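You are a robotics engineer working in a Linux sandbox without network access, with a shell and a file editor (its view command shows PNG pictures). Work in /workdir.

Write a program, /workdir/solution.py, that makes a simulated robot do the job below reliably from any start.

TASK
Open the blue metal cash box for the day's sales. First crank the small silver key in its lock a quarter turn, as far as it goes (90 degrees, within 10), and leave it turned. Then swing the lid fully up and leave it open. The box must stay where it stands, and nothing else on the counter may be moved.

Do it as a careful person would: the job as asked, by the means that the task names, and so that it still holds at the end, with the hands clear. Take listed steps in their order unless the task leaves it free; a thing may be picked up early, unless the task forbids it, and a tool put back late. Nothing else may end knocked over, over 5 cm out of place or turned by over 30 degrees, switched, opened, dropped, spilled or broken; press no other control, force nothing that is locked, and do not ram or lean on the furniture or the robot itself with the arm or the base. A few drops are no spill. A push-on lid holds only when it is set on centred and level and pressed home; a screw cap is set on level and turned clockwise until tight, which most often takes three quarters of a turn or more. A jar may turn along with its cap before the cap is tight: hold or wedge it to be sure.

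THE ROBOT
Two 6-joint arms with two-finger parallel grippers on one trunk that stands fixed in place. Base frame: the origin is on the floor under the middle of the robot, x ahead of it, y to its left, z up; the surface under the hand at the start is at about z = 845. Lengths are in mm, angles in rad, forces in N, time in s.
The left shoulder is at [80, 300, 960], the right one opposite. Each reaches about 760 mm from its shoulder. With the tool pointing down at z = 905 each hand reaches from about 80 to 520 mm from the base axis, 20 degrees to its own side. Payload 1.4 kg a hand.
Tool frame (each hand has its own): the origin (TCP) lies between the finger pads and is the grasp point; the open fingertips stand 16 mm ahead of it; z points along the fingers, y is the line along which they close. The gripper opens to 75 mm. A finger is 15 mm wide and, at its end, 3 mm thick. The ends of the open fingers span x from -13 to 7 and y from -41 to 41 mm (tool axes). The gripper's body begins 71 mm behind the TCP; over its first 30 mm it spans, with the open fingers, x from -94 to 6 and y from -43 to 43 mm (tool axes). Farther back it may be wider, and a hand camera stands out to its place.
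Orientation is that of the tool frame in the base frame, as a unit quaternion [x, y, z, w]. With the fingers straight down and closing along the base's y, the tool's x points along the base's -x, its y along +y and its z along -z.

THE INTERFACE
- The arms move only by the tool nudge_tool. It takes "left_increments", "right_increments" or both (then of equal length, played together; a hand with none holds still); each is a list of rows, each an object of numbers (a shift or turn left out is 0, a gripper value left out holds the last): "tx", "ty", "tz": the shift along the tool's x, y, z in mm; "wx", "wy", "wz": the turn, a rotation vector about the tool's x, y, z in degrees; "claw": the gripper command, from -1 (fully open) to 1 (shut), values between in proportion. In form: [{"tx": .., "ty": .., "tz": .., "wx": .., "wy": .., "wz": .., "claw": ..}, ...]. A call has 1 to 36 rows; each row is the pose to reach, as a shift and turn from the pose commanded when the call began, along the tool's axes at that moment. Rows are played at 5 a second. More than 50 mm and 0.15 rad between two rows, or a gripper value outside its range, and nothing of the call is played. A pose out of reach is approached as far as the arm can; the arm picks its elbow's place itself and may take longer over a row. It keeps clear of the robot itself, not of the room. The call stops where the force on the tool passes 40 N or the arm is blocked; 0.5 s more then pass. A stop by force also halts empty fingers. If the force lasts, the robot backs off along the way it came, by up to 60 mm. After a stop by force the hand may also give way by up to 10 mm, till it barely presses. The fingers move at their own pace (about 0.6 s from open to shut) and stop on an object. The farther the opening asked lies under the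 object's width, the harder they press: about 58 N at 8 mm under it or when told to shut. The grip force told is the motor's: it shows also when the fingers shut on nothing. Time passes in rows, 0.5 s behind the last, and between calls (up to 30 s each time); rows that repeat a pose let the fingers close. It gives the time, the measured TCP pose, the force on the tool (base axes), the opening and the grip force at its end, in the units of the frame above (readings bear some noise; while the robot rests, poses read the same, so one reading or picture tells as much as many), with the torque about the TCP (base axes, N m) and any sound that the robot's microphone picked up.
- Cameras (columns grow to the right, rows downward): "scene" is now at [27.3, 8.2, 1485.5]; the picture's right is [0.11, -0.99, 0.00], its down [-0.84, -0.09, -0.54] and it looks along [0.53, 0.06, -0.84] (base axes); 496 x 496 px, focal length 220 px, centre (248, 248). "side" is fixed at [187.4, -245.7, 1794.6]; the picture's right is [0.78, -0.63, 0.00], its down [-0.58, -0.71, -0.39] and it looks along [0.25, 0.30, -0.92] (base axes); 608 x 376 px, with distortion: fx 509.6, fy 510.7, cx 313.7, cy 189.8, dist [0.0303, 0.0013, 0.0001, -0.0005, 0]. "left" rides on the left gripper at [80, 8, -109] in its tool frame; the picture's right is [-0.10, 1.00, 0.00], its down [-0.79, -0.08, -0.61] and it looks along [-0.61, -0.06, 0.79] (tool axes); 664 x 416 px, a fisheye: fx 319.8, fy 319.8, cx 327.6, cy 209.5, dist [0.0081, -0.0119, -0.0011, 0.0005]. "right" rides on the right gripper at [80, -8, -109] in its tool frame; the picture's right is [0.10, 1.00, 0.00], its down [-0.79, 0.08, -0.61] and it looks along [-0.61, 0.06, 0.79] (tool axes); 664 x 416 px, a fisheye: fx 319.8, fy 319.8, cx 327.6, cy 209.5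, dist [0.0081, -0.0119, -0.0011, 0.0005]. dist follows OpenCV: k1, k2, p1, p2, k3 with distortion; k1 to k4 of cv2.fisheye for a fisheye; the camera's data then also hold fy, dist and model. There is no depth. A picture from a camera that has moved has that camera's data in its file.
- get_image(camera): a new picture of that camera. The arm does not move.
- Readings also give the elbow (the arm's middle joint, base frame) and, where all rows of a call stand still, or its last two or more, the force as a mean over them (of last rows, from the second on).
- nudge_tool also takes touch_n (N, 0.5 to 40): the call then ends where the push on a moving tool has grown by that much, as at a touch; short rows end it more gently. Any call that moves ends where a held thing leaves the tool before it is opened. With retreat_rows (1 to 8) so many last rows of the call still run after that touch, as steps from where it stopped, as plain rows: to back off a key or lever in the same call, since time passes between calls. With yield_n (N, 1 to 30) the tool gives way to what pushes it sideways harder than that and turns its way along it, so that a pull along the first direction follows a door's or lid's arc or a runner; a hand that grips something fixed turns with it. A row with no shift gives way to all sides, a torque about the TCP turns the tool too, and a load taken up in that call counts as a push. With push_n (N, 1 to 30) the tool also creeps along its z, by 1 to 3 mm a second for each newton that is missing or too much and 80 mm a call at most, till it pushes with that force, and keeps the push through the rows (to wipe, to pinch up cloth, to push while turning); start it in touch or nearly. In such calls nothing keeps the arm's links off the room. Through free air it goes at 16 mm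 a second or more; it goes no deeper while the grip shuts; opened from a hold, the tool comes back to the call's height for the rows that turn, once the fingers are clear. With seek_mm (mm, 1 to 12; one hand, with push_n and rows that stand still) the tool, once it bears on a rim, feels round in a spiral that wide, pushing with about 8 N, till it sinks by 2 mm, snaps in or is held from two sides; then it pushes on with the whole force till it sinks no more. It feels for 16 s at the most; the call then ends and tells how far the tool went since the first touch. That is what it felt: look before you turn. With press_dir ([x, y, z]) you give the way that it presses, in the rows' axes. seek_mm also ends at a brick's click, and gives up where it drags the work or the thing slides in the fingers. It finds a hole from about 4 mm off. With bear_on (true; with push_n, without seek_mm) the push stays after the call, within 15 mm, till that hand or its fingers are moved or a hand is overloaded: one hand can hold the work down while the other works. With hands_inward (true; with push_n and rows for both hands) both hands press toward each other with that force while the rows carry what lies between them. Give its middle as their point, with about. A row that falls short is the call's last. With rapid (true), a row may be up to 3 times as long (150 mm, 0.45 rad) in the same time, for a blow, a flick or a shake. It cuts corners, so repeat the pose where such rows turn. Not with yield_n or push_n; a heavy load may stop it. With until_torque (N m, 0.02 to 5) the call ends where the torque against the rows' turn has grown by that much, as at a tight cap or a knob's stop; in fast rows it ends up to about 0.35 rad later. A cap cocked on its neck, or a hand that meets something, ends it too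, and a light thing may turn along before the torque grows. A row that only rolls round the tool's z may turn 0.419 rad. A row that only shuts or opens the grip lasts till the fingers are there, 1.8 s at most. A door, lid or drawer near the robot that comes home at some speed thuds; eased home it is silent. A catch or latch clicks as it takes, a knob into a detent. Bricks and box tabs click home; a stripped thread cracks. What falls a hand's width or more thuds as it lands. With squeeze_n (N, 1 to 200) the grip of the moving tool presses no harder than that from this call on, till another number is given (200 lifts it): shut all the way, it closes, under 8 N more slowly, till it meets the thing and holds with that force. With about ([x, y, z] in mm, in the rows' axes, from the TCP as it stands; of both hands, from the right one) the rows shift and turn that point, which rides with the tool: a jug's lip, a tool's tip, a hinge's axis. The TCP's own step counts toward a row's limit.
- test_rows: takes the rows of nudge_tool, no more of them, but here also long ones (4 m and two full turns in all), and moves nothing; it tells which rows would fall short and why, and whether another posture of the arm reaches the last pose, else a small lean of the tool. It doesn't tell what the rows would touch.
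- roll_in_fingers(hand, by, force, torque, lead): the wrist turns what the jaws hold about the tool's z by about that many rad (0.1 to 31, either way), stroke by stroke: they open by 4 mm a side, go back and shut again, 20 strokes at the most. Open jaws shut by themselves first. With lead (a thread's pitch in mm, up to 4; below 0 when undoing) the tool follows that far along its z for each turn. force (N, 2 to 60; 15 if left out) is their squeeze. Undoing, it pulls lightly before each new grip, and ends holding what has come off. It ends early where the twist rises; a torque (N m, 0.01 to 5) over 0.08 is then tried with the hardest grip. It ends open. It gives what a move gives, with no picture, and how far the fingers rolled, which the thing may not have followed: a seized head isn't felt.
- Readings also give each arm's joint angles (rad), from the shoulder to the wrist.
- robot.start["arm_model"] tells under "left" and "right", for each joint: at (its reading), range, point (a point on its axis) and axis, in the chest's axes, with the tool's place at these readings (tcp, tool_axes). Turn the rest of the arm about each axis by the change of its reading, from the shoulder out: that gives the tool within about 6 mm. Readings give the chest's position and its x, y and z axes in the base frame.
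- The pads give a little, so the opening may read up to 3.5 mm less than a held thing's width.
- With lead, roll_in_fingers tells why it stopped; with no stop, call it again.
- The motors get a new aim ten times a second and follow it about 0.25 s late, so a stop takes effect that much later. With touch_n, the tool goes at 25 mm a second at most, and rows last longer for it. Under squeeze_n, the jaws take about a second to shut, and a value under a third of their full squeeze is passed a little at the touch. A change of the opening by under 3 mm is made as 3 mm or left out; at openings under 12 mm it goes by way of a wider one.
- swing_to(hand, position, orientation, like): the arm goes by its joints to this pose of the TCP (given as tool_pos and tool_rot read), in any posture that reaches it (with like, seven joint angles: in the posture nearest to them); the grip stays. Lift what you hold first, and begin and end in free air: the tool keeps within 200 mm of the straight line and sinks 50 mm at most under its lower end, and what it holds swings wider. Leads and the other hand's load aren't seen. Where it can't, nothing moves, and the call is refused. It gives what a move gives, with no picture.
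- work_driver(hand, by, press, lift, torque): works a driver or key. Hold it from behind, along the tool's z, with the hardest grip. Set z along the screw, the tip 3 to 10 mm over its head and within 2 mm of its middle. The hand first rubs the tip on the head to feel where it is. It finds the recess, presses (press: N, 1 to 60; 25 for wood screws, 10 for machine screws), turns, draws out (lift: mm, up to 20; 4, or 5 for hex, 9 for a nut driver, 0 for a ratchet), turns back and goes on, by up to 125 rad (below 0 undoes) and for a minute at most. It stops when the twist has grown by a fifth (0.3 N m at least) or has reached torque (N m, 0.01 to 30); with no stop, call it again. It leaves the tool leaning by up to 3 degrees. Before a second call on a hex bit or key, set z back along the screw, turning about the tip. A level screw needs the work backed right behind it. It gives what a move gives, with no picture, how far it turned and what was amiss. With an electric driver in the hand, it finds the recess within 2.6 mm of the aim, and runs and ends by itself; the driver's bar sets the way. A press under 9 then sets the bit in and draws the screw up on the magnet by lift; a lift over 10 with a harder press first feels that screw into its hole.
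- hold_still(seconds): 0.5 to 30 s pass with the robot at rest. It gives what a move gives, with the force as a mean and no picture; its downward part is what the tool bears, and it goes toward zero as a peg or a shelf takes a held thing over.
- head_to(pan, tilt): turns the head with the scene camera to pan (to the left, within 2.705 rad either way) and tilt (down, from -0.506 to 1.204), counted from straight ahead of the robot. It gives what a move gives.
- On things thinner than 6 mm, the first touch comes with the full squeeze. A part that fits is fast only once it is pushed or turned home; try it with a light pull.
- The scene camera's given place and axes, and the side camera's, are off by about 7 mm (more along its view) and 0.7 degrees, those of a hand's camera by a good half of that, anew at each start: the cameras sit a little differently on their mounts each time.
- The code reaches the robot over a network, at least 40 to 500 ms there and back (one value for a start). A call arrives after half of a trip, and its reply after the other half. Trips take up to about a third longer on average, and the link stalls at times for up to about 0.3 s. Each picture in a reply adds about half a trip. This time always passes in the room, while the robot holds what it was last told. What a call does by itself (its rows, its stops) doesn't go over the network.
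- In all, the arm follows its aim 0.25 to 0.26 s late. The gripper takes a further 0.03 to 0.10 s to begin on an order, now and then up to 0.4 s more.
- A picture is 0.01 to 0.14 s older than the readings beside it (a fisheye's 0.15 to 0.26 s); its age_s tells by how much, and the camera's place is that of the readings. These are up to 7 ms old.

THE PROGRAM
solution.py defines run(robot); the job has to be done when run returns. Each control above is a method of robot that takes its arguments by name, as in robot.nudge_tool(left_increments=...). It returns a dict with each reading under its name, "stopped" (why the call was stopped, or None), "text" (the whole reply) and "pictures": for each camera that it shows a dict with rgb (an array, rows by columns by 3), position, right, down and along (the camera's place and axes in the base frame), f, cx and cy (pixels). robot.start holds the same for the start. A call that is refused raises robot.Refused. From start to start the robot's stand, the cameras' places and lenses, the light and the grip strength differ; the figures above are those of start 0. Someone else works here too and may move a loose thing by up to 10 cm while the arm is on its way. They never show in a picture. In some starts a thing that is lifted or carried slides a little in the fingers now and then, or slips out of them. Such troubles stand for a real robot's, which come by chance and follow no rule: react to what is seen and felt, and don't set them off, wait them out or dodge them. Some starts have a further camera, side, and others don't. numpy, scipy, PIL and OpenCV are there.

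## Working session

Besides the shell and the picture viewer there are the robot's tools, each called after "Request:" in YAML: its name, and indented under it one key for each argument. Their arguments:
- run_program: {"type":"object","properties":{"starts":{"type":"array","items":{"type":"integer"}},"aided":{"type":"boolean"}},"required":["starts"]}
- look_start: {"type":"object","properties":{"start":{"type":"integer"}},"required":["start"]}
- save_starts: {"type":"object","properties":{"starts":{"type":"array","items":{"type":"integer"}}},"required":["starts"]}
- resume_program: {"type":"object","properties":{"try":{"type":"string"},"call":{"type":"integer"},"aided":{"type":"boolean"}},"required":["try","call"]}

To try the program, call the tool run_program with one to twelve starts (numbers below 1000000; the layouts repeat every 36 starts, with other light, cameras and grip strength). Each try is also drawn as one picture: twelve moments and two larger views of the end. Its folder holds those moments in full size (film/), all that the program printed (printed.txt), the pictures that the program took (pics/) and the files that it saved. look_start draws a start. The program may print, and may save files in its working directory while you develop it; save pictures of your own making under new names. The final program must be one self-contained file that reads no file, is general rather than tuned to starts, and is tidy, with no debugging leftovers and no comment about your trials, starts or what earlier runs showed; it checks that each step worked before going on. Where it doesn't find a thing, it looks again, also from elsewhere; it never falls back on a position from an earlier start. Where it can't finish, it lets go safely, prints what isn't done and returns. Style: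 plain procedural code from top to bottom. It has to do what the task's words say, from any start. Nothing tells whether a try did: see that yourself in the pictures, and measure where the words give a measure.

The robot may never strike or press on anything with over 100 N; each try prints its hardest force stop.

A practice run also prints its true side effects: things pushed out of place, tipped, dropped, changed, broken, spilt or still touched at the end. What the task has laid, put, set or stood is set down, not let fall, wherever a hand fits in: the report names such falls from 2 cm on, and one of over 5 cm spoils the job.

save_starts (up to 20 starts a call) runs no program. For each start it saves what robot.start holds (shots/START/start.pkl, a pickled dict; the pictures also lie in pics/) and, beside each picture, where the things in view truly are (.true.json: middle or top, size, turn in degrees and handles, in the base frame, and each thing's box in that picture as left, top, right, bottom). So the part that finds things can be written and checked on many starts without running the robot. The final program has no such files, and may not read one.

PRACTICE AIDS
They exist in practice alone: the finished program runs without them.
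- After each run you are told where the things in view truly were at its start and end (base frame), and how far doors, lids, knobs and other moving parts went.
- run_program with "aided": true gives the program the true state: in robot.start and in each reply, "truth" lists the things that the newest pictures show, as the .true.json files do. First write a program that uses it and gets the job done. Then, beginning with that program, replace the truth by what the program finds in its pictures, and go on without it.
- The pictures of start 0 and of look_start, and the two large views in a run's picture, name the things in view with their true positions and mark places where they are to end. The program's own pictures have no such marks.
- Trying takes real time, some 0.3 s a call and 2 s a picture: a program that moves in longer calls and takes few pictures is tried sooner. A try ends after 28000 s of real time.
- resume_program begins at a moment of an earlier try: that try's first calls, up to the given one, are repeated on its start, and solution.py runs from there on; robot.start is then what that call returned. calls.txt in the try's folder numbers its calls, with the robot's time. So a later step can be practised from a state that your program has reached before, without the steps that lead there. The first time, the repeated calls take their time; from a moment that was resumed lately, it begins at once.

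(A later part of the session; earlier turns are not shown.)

```bash
cd /workdir; cat solution.py
```

```text
"""Opens the blue cash box: the left hand turns the key, the right lifts the lid ajar, the left swings it fully up.

The arms' readings are too coarse for the key and the handle, so each hand learns where it truly is
by fitting the box's outline to its own camera's pictures. Lengths are in mm, angles in degrees.
"""
import cv2
import numpy as np
from scipy.ndimage import map_coordinates
from scipy.optimize import least_squares
from scipy.spatial.transform import Rotation

HANDS = ("left", "right")
COUNTER_Z = 845.0
KEY_TURNED = 85

# The box's shape in its own frame: origin under its middle, x away from the lock, y to the left, z up.
HALF_DEPTH, HALF_WIDTH, SEAM_Z, TOP_Z = 80.0, 125.0, 53.0, 80.0
LOCK, LOCK_RADIUS, KEY_END_X = np.array([-82.0, 0.0, 35.0]), 10.0, -111.0
HINGE = np.array([83.0, 0.0, 53.0])
BAR = np.array([-20.0, 0.0, 103.0])

# The fingertip's corner that the hand's camera sees, in the tool's frame; y counts from the pad's face.
FINGERTIP = np.array([6.5, 1.7, 15.5])


# ---------------------------------------------------------------- Geometry

def frame(pos=(0, 0, 0), turn=(0, 0, 0)):
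    """A pose as a 4 x 4 matrix, from a position and a rotation vector."""
    pose = np.eye(4)
    pose[:3, :3] = Rotation.from_rotvec(turn, degrees=True).as_matrix()
    pose[:3, 3] = pos
    return pose


def about(point, turn):
    return frame(point, turn) @ frame(-np.asarray(point, float))


def turn_of(pose):
    return Rotation.from_matrix(pose[:3, :3]).as_rotvec(degrees=True)


def place(pose, points):
    return np.asarray(points, float) @ pose[:3, :3].T + pose[:3, 3]


# ---------------------------------------------------------------- Pictures

def camera_pose(pic):
    pose = frame(pic["position"])
    pose[:3, :3] = Rotation.from_matrix(np.array([pic["right"], pic["down"], pic["along"]]).T).as_matrix()
    return pose


def pixels(pic, points):
    """Where points, given in the camera's axes, lie in the picture."""
    x, y, z = np.atleast_2d(points).T
    r = np.maximum(np.hypot(x, y), 1e-9)
    if pic.get("model") == "fisheye":
        a, k = np.arctan2(r, z), pic["dist"]
        scale = a * (1 + k[0] * a**2 + k[1] * a**4 + k[2] * a**6 + k[3] * a**8) / r
    else:
        scale = 1 / np.maximum(z, 1.0)
    return np.c_[pic["cx"] + pic["f"] * x * scale, pic["cy"] + pic.get("fy", pic["f"]) * y * scale]


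def blueness(pic):
    rgb = cv2.GaussianBlur(pic["rgb"].astype(np.float32), (0, 0), 0.7) + 6
    return np.log(rgb[..., 2] / rgb[..., 0])


def sample(image, uv):
    return map_coordinates(image, [uv[..., 1], uv[..., 0]], order=1, mode="nearest")


def no_mask(pic):
    return np.zeros(pic["rgb"].shape[:2], np.uint8)


def hand_mask(pic, tool, opening):
    """The part of a hand camera's picture that the hand itself and the lens's rim cover."""
    mask, view = no_mask(pic) + 1, np.linalg.inv(camera_pose(pic)) @ tool
    cv2.circle(mask, (int(pic["cx"]), int(pic["cy"])), int(pic["f"]), 0, -1)
    body = [(x, y, z) for x in (-94, 6) for y in (-43, 0, 43) for z in (-71, -100)]
    finger = [(x, y, 16) for x in (-13, 7) for y in (0, 3.5)] + [(x, y, -66) for x in (-84, 0) for y in (0, 34)]
    fingers = [[(x, side * (opening / 2 + y), z) for x, y, z in finger] for side in (-1, 1)]
    for block in [body, *fingers]:
        cv2.fillConvexPoly(mask, cv2.convexHull(pixels(pic, place(view, block)).round().astype(np.int32)), 1)
    return cv2.dilate(mask, np.ones((9, 9), np.uint8))


def visible(hidden, uv):
    return (uv > 4).all(1) & (uv < np.array(hidden.shape[::-1]) - 5).all(1) & (sample(hidden, uv) == 0)


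def outline(bottom, eye, spacing=6.0):
    """Points on the outline of the box from height bottom up, as seen from eye,
    each with its edge's direction and its outward direction."""
    bounds, found = np.array([[-HALF_DEPTH, -HALF_WIDTH, bottom], [HALF_DEPTH, HALF_WIDTH, TOP_Z]]), []
    for along in range(3):
        a, b = (along + 1) % 3, (along + 2) % 3
        for i, j in ((0, 0), (0, 1), (1, 0), (1, 1)):
            if ((eye[a] - bounds[i, a]) * (i - 0.5) > 0) == ((eye[b] - bounds[j, b]) * (j - 0.5) > 0):
                continue
            for s in np.arange(bounds[0, along] + spacing / 2, bounds[1, along], spacing):
                row = np.zeros((3, 3))
                row[0, [along, a, b]] = s, bounds[i, a], bounds[j, b]
                row[1, along] = 1
                row[2, [a, b]] = i - 0.5, j - 0.5
                found.append(row)
    return np.array(found)


def lock_rim():
    """The lock's rim in the same form; the blue lies outside it, and the key hides its top and bottom."""
    angles = np.radians(np.r_[-50:51:10, 130:231:10])
    out = np.c_[0 * angles, np.cos(angles), np.sin(angles)]
    return np.stack([LOCK + LOCK_RADIUS * out, np.cross([1, 0, 0], out), -out], axis=1)


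def edge_normals(pic, view, edges):
    """The edge points' places in the picture, and the direction there that leads out of the blue."""
    uv = pixels(pic, place(view, edges[:, 0]))
    tangent = pixels(pic, place(view, edges[:, 0] + edges[:, 1])) - uv
    normal = tangent[:, ::-1] * [1, -1] / np.linalg.norm(tangent, axis=1, keepdims=True)
    outward = pixels(pic, place(view, edges[:, 0] + edges[:, 2])) - uv
    return uv, normal * np.sign((normal * outward).sum(1, keepdims=True))


def find_edges(pic, blue, hidden, uv, normal, reach):
    """Looks along each normal for the step from blue to not blue; gives its place and whether it counts."""
    steps = np.arange(-reach - 3, reach + 3.1, 0.5)
    line = uv[:, None] + steps[None, :, None] * normal[:, None]
    level = sample(blue, line)
    drop = np.minimum(level[:, :-12] - level[:, 12:], level[:, 2:-10] - level[:, 10:-2])
    drop[sample(hidden, line[:, 6:-6]) > 0] = 0
    best = np.argmax(drop * (1 - 0.3 * (steps[6:-6] / reach) ** 2), axis=1)
    rows = np.arange(len(uv))
    near = line[rows, best + 6][:, None] + np.arange(-3, 3.1, 0.25)[None, :, None] * normal[:, None]
    colour = np.stack([sample(pic["rgb"][..., c].astype(np.float32), near) for c in range(3)], axis=-1)
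    slope = np.linalg.norm(colour[:, 4:] - colour[:, :-4], axis=-1) ** 4 + 1e-9
    spot = (near[:, 2:-2] * slope[..., None]).sum(1) / slope.sum(1)[:, None]
    return spot, drop[rows, best] > 0.25


def fit_box(pic, box, hidden, pivot, spread, reaches):
    """Fits the shut box's outline to a picture, starting at the pose box, which may be off by spread
    (along and about its axes), with edge searches of these reaches (px). Gives the pose and the share
    that was found of the long edges or of the others, whichever is less."""
    blue, to_camera = blueness(pic), np.linalg.inv(camera_pose(pic))
    change, spread = np.zeros(6), np.array(spread, float)

    def moved(d):
        return box @ frame(d[:3]) @ about(pivot, d[3:])

    def misses(d):
        return ((pixels(pic, place(to_camera @ moved(d), edges[:, 0])) - spot) * normal).sum(1)

    def cost(d):
        miss = misses(d)[found] / max(0.5, reach / 6)
        return np.r_[0.5 * miss / (1 + miss**2 / 4) ** 0.4, d / spread]

    for reach in reaches:
        view = to_camera @ moved(change)
        eye = np.linalg.inv(view)[:3, 3]
        edges = outline(0, eye)
        if eye[2] < 10:  # From this low the counter's edge hides the box's foot.
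            edges = edges[edges[:, 0, 2] > 22]
        if reach <= 8 and np.linalg.norm(eye - LOCK) < min(260, 1.4 * (LOCK[0] - eye[0])):
            edges = np.concatenate([edges, lock_rim()])
        uv, normal = edge_normals(pic, view, edges)
        seen = visible(hidden, uv)
        if seen.sum() < 20:
            return box, 0.0
        edges, normal = edges[seen], normal[seen]
        spot, found = find_edges(pic, blue, hidden, uv[seen], normal, reach)
        change = least_squares(cost, change, x_scale=spread, max_nfev=15).x
    fits, long = found & (np.abs(misses(change)) < 2), edges[:, 1, 1] == 1
    return moved(change), min(fits[group].sum() / max(group.sum(), 6) for group in (long, ~long))


def locate_box(pic):
    """The shut box's pose on the counter from a picture of the head's camera, or None."""
    _, labels, stats, _ = cv2.connectedComponentsWithStats((blueness(pic) > 0.25).astype(np.uint8))
    axes, eye = camera_pose(pic)[:3, :3], camera_pose(pic)[:3, 3]
    for label in 1 + np.argsort(-stats[1:, cv2.CC_STAT_AREA])[:4]:
        rows, cols = np.nonzero(labels == label)
        rays = np.c_[(cols - pic["cx"]) / pic["f"], (rows - pic["cy"]) / pic["f"], np.ones(len(rows))] @ axes.T
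        if len(rays) < 200 or rays[:, 2].max() > -0.2:
            continue
        spots = eye + rays * (COUNTER_Z + 0.6 * TOP_Z - eye[2]) / rays[:, 2:]
        middle, _, angle = cv2.minAreaRect(spots[:, :2].astype(np.float32))
        guess = frame([*middle, COUNTER_Z], [0, 0, (angle + 45) % 90 - 45])
        box, share = fit_box(pic, guess, no_mask(pic), (0, 0, 0), (40, 40, 10, 0.1, 0.1, 15), (10, 6, 3, 2))
        if share > 0.6:
            ray = box[:3, 3] - eye
            return frame(ray * (COUNTER_Z - box[2, 3]) / ray[2]) @ box
    return None


def key_angle(pic, box):
    """The key's turn at which the outer edge of its bow stands out most, or None if it nowhere does."""
    view, angles, scores = np.linalg.inv(camera_pose(pic)) @ box, np.arange(-20, 112, 2), []
    colours = np.log(pic["rgb"].astype(np.float32) + 20).transpose(2, 0, 1)
    strip = [(KEY_END_X, y, LOCK[2] + z) for y in np.linspace(-3.5, 3.5, 15) for z in np.linspace(-10, 10, 21)]
    for angle in angles:
        uv = pixels(pic, place(view @ about(LOCK, [angle, 0, 0]), strip))
        profile = np.array([sample(colour, uv).reshape(15, 21).mean(1) for colour in colours])
        scores.append((np.diff(profile) ** 2).sum())
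    return float(angles[np.argmax(scores)]) if max(scores) > 0.035 else None


def lid_angle(pic, box, hidden):
    """The lid's turn at which its outline fits the picture best, or None if it fits nowhere."""
    blue, angles, scores = blueness(pic), np.arange(0, 112, 2), []
    for angle in angles:
        view = np.linalg.inv(camera_pose(pic)) @ box @ about(HINGE, [0, angle, 0])
        uv, normal = edge_normals(pic, view, outline(SEAM_Z, np.linalg.inv(view)[:3, 3]))
        inside, outside = sample(blue, uv - 3 * normal), sample(blue, uv + 3 * normal)
        steps = np.clip(np.minimum(inside - outside, 2 * inside), 0, 0.5)[visible(hidden, uv)]
        scores.append(2 * steps.sum() / max(len(steps), 20))
    return float(angles[np.argmax(scores)]) if max(scores) > 0.2 else None


def find_tip(pic, guess):
    """The apex of the dark finger that rises into a window round guess, or None."""
    u0, v0 = int(guess[0]) - 34, int(guess[1]) - 30
    window = pic["rgb"][v0:v0 + 66, u0:u0 + 68].astype(np.float32).max(axis=2)
    window = cv2.resize(cv2.GaussianBlur(window, (0, 0), 0.6), None, fx=4, fy=4, interpolation=cv2.INTER_CUBIC)
    dark, light = np.percentile(window[-40:], 8), np.median(window[:120])
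    count, labels, stats, _ = cv2.connectedComponentsWithStats((window < (dark + light) / 2).astype(np.uint8))
    if count < 2 or light < 1.4 * dark:
        return None
    rows, cols = np.nonzero(labels == 1 + np.argmax(stats[1:, cv2.CC_STAT_AREA]))
    end = rows < rows.min() + 14
    if rows.min() < 4 or rows.max() < len(window) - 2 or np.ptp(cols[end]) > 48:
        return None
    return np.array([u0 + (cols[end].mean() + 0.5) / 4 - 0.5, v0 + rows.min() / 4 - 0.5])


# ---------------------------------------------------------------- Moving the arms

def read_pose(rig, hand):
    pose = frame(rig["now"][hand + "_tool_pos"])
    pose[:3, :3] = Rotation.from_quat(rig["now"][hand + "_tool_rot"]).as_matrix()
    return pose


def true_pose(rig, hand):
    """Where the hand truly is, in the box's frame."""
    pose, error = np.linalg.inv(rig["box"]) @ read_pose(rig, hand), rig["error"][hand]
    pose[:3, :3] = error[:3, :3] @ pose[:3, :3]
    pose[:3, 3] += error[:3, 3]
    return pose


def as_read(rig, hand, pose):
    """The reading at which the hand truly has this pose in the box's frame."""
    pose, error = pose.copy(), rig["error"][hand]
    pose[:3, :3] = error[:3, :3].T @ pose[:3, :3]
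    pose[:3, 3] -= error[:3, 3]
    return rig["box"] @ pose


def forward(model, joints):
    """The tool's pose in the chest's frame at these joint angles (rad)."""
    pose = np.eye(4)
    for point, axis, angle, rest in zip(model["point"], model["axis"], joints, model["at"]):
        pose = pose @ about(point, np.degrees(angle - rest) * np.array(axis))
    tool = frame(model["tcp"])
    tool[:3, :3] = np.array(model["tool_axes"]).T
    return pose @ tool


def within_reach(rig, hand, goals):
    """For each goal the nearest pose that the joints allow; the tool leans before it leaves its place or roll."""
    model = rig["robot"].start["arm_model"][hand]
    limits = np.array(model["range"])
    free = limits[:, 0] < limits[:, 1]
    low, high = limits[free, 0] + 0.08, limits[free, 1] - 0.08
    joints, chest, poses = np.array(rig["now"][hand + "_joint angles"]), frame(rig["now"]["chest position"]), []

    def cost(values):
        joints[free] = values
        gap = np.linalg.inv(goal) @ chest @ forward(model, joints)
        return np.r_[gap[:3, 3], turn_of(gap) * [0.2, 0.2, 1.0]]

    for goal in goals:
        guess = np.clip(joints[free], low + 1e-3, high - 1e-3)
        joints[free] = least_squares(cost, guess, bounds=(low, high), ftol=1e-5, xtol=1e-5, max_nfev=50).x
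        poses.append(chest @ forward(model, joints))
    return poses


def between(start, goal, step, turn_step):
    shift, turn = goal[:3, 3] - start[:3, 3], turn_of(goal @ np.linalg.inv(start))
    count = int(np.ceil(max(np.linalg.norm(shift) / step, np.linalg.norm(turn) / turn_step, 1e-3)))
    return [frame(shift * k / count) @ about(start[:3, 3], turn * k / count) @ start for k in range(1, count + 1)]


def rows_to(start, poses):
    changes, names = [np.linalg.inv(start) @ pose for pose in poses], ("tx", "ty", "tz", "wx", "wy", "wz")
    return [dict(zip(names, np.r_[change[:3, 3], turn_of(change)].tolist())) for change in changes]


def move(rig, hand, goals, opening=None, step=30.0, turn_step=7.0, **options):
    """Leads the hand through poses (as read), in rows of at most step mm. The rows make up what the hand
    lacks, so a second move to the same pose takes out the arm's sag. False if it was stopped or ended far off."""
    path = [read_pose(rig, hand)]
    for goal in goals:
        path += between(path[-1], goal, step, turn_step)
    path.append(path[-1])
    for first in range(0, len(path) - 1, 36):
        rows = rows_to(path[first], path[first + 1:first + 37])
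        if opening is not None:
            rows = [dict(row, claw=1 - 2 * opening / 75.0) for row in rows]
        rig["now"] = rig["robot"].nudge_tool(**{hand + "_increments": rows}, **options)
        if rig["now"]["stopped"]:
            return False
    gap = np.linalg.inv(read_pose(rig, hand)) @ path[-1]
    return np.linalg.norm(gap[:3, 3]) < 45 and np.linalg.norm(turn_of(gap)) < 20


def go(rig, hand, goals, **options):
    """Like move, for true poses in the box's frame."""
    return move(rig, hand, within_reach(rig, hand, [as_read(rig, hand, goal) for goal in goals]), **options)


def set_grip(rig, hand, opening, squeeze):
    move(rig, hand, [read_pose(rig, hand)], opening, squeeze_n=squeeze)
    return rig["now"][hand + "_opening"]


def back_off(rig, hand, opening, distance, rise=0.0):
    """Lets go and draws the hand back along its fingers, aiming rise mm higher."""
    set_grip(rig, hand, opening, 200)
    path = [frame([0, 0, rise * part]) @ read_pose(rig, hand) @ frame([0, 0, -distance * part]) for part in (0.4, 1)]
    return move(rig, hand, within_reach(rig, hand, path), step=12)


# ---------------------------------------------------------------- Looking

def scene_picture(rig):
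    return rig["robot"].get_image(camera="scene")["pictures"]["scene"]


def hand_picture(rig, hand):
    pic = dict(rig["robot"].get_image(camera=hand)["pictures"][hand])
    pic["position"] = place(camera_pose(pic), rig["mount"][hand])
    return pic


def hand_view(rig, hand):
    """A new picture of the hand's camera, the box's pose as that hand would read it, and what the hand hides."""
    pic, read = hand_picture(rig, hand), read_pose(rig, hand)
    return pic, read @ np.linalg.inv(true_pose(rig, hand)), hand_mask(pic, read, rig["now"][hand + "_opening"])


def calibrate_camera(rig, hand):
    """Finds from the fingertips how far the hand's camera sits off its given place."""
    pic = hand_picture(rig, hand)
    tip = FINGERTIP + [0, rig["now"][hand + "_opening"] / 2, 0]
    tips = place(np.linalg.inv(camera_pose(pic)) @ read_pose(rig, hand), [tip * [1, -1, 1], tip])
    seen = [find_tip(pic, guess) for guess in pixels(pic, tips)]
    if any(spot is None for spot in seen):
        return False
    fit = least_squares(lambda d: np.r_[(pixels(pic, tips - d) - seen).ravel() / 0.4, d / 4], np.zeros(3))
    if np.abs(fit.fun).max() > 4:
        return False
    rig["mount"][hand] = fit.x
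    return True


def find_box(rig):
    """Looks for the shut box with the head's camera, turning the head if need be."""
    for pan in (None, 0.0, 0.4, -0.4):
        if pan is not None:
            rig["now"] = rig["robot"].head_to(pan=pan, tilt=0.9)
        box = locate_box(scene_picture(rig))
        if box is not None:
            rig["box"] = box
            return True
    return False


def sight_box(rig, hand):
    """Takes a picture with the hand's camera and learns from the shut box where the hand truly is. It searches
    near the expected place and far round it, and keeps the near fit unless the other is clearly better."""
    read, pivot, view = read_pose(rig, hand), true_pose(rig, hand)[:3, 3], hand_view(rig, hand)
    near = fit_box(*view, pivot, (6, 6, 6, 2, 1.5, 2), (20, 12, 8, 5, 3))
    far = fit_box(*view, pivot, (25, 25, 25, 6, 6, 6), (60, 40, 25, 12, 8, 5, 3))
    box, share = far if far[1] > near[1] + 0.1 else near
    if share < 0.5:
        return False
    true, nominal = np.linalg.inv(box) @ read, np.linalg.inv(rig["box"]) @ read
    rig["error"][hand] = frame(true[:3, 3] - nominal[:3, 3], turn_of(true @ np.linalg.inv(nominal)))
    return True


def settle(rig, hand, goal, tolerance):
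    """Brings the hand to a true pose by turns of moving and looking, to within tolerance along the box's axes."""
    for _ in range(6):
        if not (go(rig, hand, [goal], step=10) and sight_box(rig, hand)):
            return False
        miss = np.abs(true_pose(rig, hand) - goal)[:3, 3] / tolerance
        if miss.max() < 1:
            return True
    return miss.max() < 2


def prepare_hand(rig, hand):
    """Lifts the hand to its resting place and calibrates its camera at the first spot where the fingertips show."""
    side = 1 if hand == "left" else -1
    rig["rest"][hand] = frame([-10, 0, 110]) @ read_pose(rig, hand)
    move(rig, hand, [rig["rest"][hand]], opening=75)
    for x, y, z in ((0, 50, 0), (-30, 100, 0), (-50, 30, 0), (-20, 0, 10)):
        if move(rig, hand, [frame([x, side * y, z]) @ rig["rest"][hand]]) and calibrate_camera(rig, hand):
            return
    print(f"The {hand} fingertips weren't seen; that camera is taken at its given place.")


# ---------------------------------------------------------------- The key

def facing(pos, pitch):
    """A tool pose that points at the box's front, pitch degrees downward, with the fingers closing sideways."""
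    return frame(pos, [0, 90 + pitch, 0])


def at_key(roll, pitch, back=0.0):
    """The left hand with a finger on each side of the key's bow."""
    return facing([KEY_END_X + 7, 0, LOCK[2]], pitch) @ frame(turn=[0, 0, roll]) @ frame([4, 0, -8 - back])


def look_at_key(rig, aside):
    """The key's turn as the left camera sees it from in front of the lock, or None."""
    if go(rig, "left", [facing([-145, aside, 80], 25)], opening=30) and sight_box(rig, "left"):
        pic, box, _ = hand_view(rig, "left")
        return key_angle(pic, box)
    return None


def crank(rig, angle):
    """Turns the key from angle to its stop. The jaws stay a little apart, like a slot, so that the box isn't
    dragged, and roll on by that play; the hand points down just enough to keep the wrist off the robot's body."""
    for pitch in (12, 15, 18, 21):
        turn = [at_key(roll, pitch) for roll in np.linspace(angle, 106, 15)]
        rows = rows_to(read_pose(rig, "left"), [as_read(rig, "left", frame([0, 0, -6]) @ pose) for pose in turn])
        if "short" not in rig["robot"].test_rows(left_increments=rows)["text"]:
            break
    slot = 3.2 + 17 * np.tan(np.radians(pitch))
    if (settle(rig, "left", at_key(angle, pitch, 28), [8, 5, 6])
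            and settle(rig, "left", turn[0], [2.5, 1.5, 2.5])
            and set_grip(rig, "left", slot, 12) < slot + 6):
        for k in range(1, len(turn), 2):
            if not go(rig, "left", turn[k:k + 2], turn_step=8):
                break
            sight_box(rig, "left")
    return back_off(rig, "left", 30, 30, rise=8) and go(rig, "left", [frame([-10, 0, 20]) @ at_key(50, 20, 30)])


def turn_key(rig, attempt):
    """Turns the key with the left hand until its camera shows it at the stop. Each attempt looks from a new place."""
    if not find_box(rig):
        return False
    aside, angle = (0, 13, -10)[attempt], None
    way_in = [facing([-150, 150, 155], 60), facing([-150, 3 * aside, 135], 50)]
    if go(rig, "left", way_in) and sight_box(rig, "left"):
        angle = look_at_key(rig, aside)
    for _ in range(2):
        if angle is None or angle >= KEY_TURNED or not crank(rig, max(angle - 10 * attempt, 0)):
            break
        angle = look_at_key(rig, aside)
    go(rig, "left", way_in[::-1])
    move(rig, "left", [rig["rest"]["left"]])
    return angle is not None and angle >= KEY_TURNED


# ---------------------------------------------------------------- The lid

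def at_handle(lid, back=0.0):
    """The right hand at the handle's bar, with the lid that many degrees open."""
    pitch, heading = np.radians([50, 15])
    z = np.array([np.cos(pitch) * np.cos(heading), np.sin(heading), -np.sin(pitch) * np.cos(heading)])
    y = -np.array([np.sin(pitch), 0, np.cos(pitch)])
    pose = frame(place(about(HINGE, [0, lid, 0]), BAR) - (5 + back) * z)
    pose[:3, :3] = np.c_[np.cross(y, z), y, z]
    return pose


def at_side(lid, back=0.0):
    """The left hand with one finger under and one over the lid's left edge."""
    swing = about(HINGE, [0, lid, 0])
    z = (frame(turn=[0, 0, -56]) @ facing([0, 0, 0], 10))[:3, 2]
    x = np.cross(swing[:3, 2], z)
    x /= np.linalg.norm(x)
    pose = frame(place(swing, [-37, HALF_WIDTH, (SEAM_Z + TOP_Z) / 2]) + (20 - back) * z)
    pose[:3, :3] = np.c_[x, np.cross(z, x), z]
    return pose


def angle_at_hand(rig, hand):
    """The lid's angle that goes with the hand's place on its arc."""
    here, pose_for = true_pose(rig, hand)[:3, 3], at_side if hand == "left" else at_handle
    return min(range(100), key=lambda lid: np.linalg.norm(pose_for(lid)[:3, 3] - here))


def holds_handle(rig):
    return 3 < rig["now"]["right_opening"] < 10


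def raise_lid(rig):
    """Takes the handle with the right hand and lifts the lid ajar, aiming a little inside the handle's arc
    so that the trailing hand doesn't pull the box along. Gives the lid's angle as seen, or None."""
    if not (go(rig, "right", [frame([0, -100, 40]) @ at_handle(0, 70)])
            and go(rig, "right", [at_handle(0, 70)], opening=20)
            and sight_box(rig, "right")
            and settle(rig, "right", at_handle(0, 25), [8, 12, 8])
            and settle(rig, "right", at_handle(0), [3, 8, 3])):
        return None
    set_grip(rig, "right", 0, 20)
    held = true_pose(rig, "right")
    for lid in (3, 9, 15, 20, 25, 25, 28, 31):
        shift = place(about(HINGE, [0, lid, 0]), BAR + [1, 0, -0.5]) - BAR
        if not (holds_handle(rig) and go(rig, "right", [frame(shift) @ held], step=5)):
            return None
        if lid >= 25:
            seen = lid_angle(*hand_view(rig, "left"))
            if seen is not None and seen >= 22 and abs(seen - angle_at_hand(rig, "right")) < 10:
                return seen
    return None


def take_lid(rig, angle):
    """Slides the left hand's open jaws round the raised lid's edge and brings the lower finger up to it."""
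    if (go(rig, "left", [at_side(angle + 3, 50), at_side(angle + 3)], step=12)
            and holds_handle(rig)
            and go(rig, "left", [at_side(angle + 9)], step=6)):
        return True
    back_off(rig, "left", 66, 70)
    return False


def pass_lid_over(rig):
    """Raises the lid with the right hand and leaves it on the left hand's finger, or else eases it shut again."""
    angle = raise_lid(rig)
    taken = angle is not None and take_lid(rig, angle)
    if not taken and holds_handle(rig):
        go(rig, "right", [at_handle(lid) for lid in np.linspace(angle_at_hand(rig, "right"), -3, 12)[1:]], step=10)
    back_off(rig, "right", 20, 50)
    move(rig, "right", [frame([-40, -150, 20]) @ read_pose(rig, "right"), rig["rest"]["right"]])
    return taken


def carry_lid(rig, angles, opening):
    """Leads the lid through these angles. It may rock between the loose jaws; a stop for that is no failure."""
    for _ in range(4):
        reached = angle_at_hand(rig, "left")
        ahead = [lid for lid in angles if lid > reached] or [angles[-1]]
        if go(rig, "left", [at_side(lid) for lid in ahead], opening=opening, step=12):
            return True
        if "held thing left" not in (rig["now"]["stopped"] or ""):
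            break
    return False


def swing_lid(rig):
    """Unless the lid is seen to have fallen shut, carries it over its dead point and eases it onto its stop."""
    seen = lid_angle(*hand_view(rig, "left"))
    if (seen is None or seen > 10) and carry_lid(rig, [*range(43, 68, 5), *range(68, 93, 3)], 42):
        carry_lid(rig, range(93, 100), 52)
    back_off(rig, "left", 72, 90)


def lid_is_open(rig):
    """Whether the left camera or, failing that, the head's shows the lid standing free beyond its dead point."""
    if (lid_angle(*hand_view(rig, "left")) or 0) >= 90:
        return True
    pic = scene_picture(rig)
    return (lid_angle(pic, rig["box"], no_mask(pic)) or 0) >= 84


def open_lid(rig, attempt):
    """The right hand lifts the lid by its handle; the left, which reaches farther round, swings it fully up."""
    if not find_box(rig):
        return False
    beside, opened = frame([0, 0, 20 + 20 * attempt]) @ at_side(30, 100), False
    if (go(rig, "left", [beside], opening=66)
            and sight_box(rig, "left")
            and settle(rig, "left", at_side(28, 60), 10)
            and pass_lid_over(rig)):
        swing_lid(rig)
        opened = lid_is_open(rig)
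    go(rig, "left", [beside])
    move(rig, "left", [rig["rest"]["left"]])
    return opened


# ---------------------------------------------------------------- The job

def run(robot):
    rig = {
        "robot": robot,
        "now": robot.start,  # the latest readings
        "box": None,  # the box's pose in the base frame
        "rest": {},  # each hand's resting pose, as read
        "error": {hand: np.eye(4) for hand in HANDS},  # how far each hand truly lies from its reading
        "mount": {hand: np.zeros(3) for hand in HANDS},  # how far each hand's camera sits from its given place
    }
    key_turned = lid_open = False
    try:
        for hand in HANDS:
            prepare_hand(rig, hand)
        key_turned = any(turn_key(rig, attempt) for attempt in range(3))
        lid_open = key_turned and any(open_lid(rig, attempt) for attempt in range(3))
    except robot.Refused as refusal:
        print("The robot refused a call:", refusal)
        for hand in HANDS:
            back_off(rig, hand, min(rig["now"][hand + "_opening"] + 20, 75), 50, rise=10)
    if lid_open:
        print("Done: the key is turned and the lid is open.")
    elif key_turned:
        print("Not done: the key is turned, but the lid isn't seen open.")
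    else:
        print("Not done: the key isn't seen turned, and the lid is still shut.")
```

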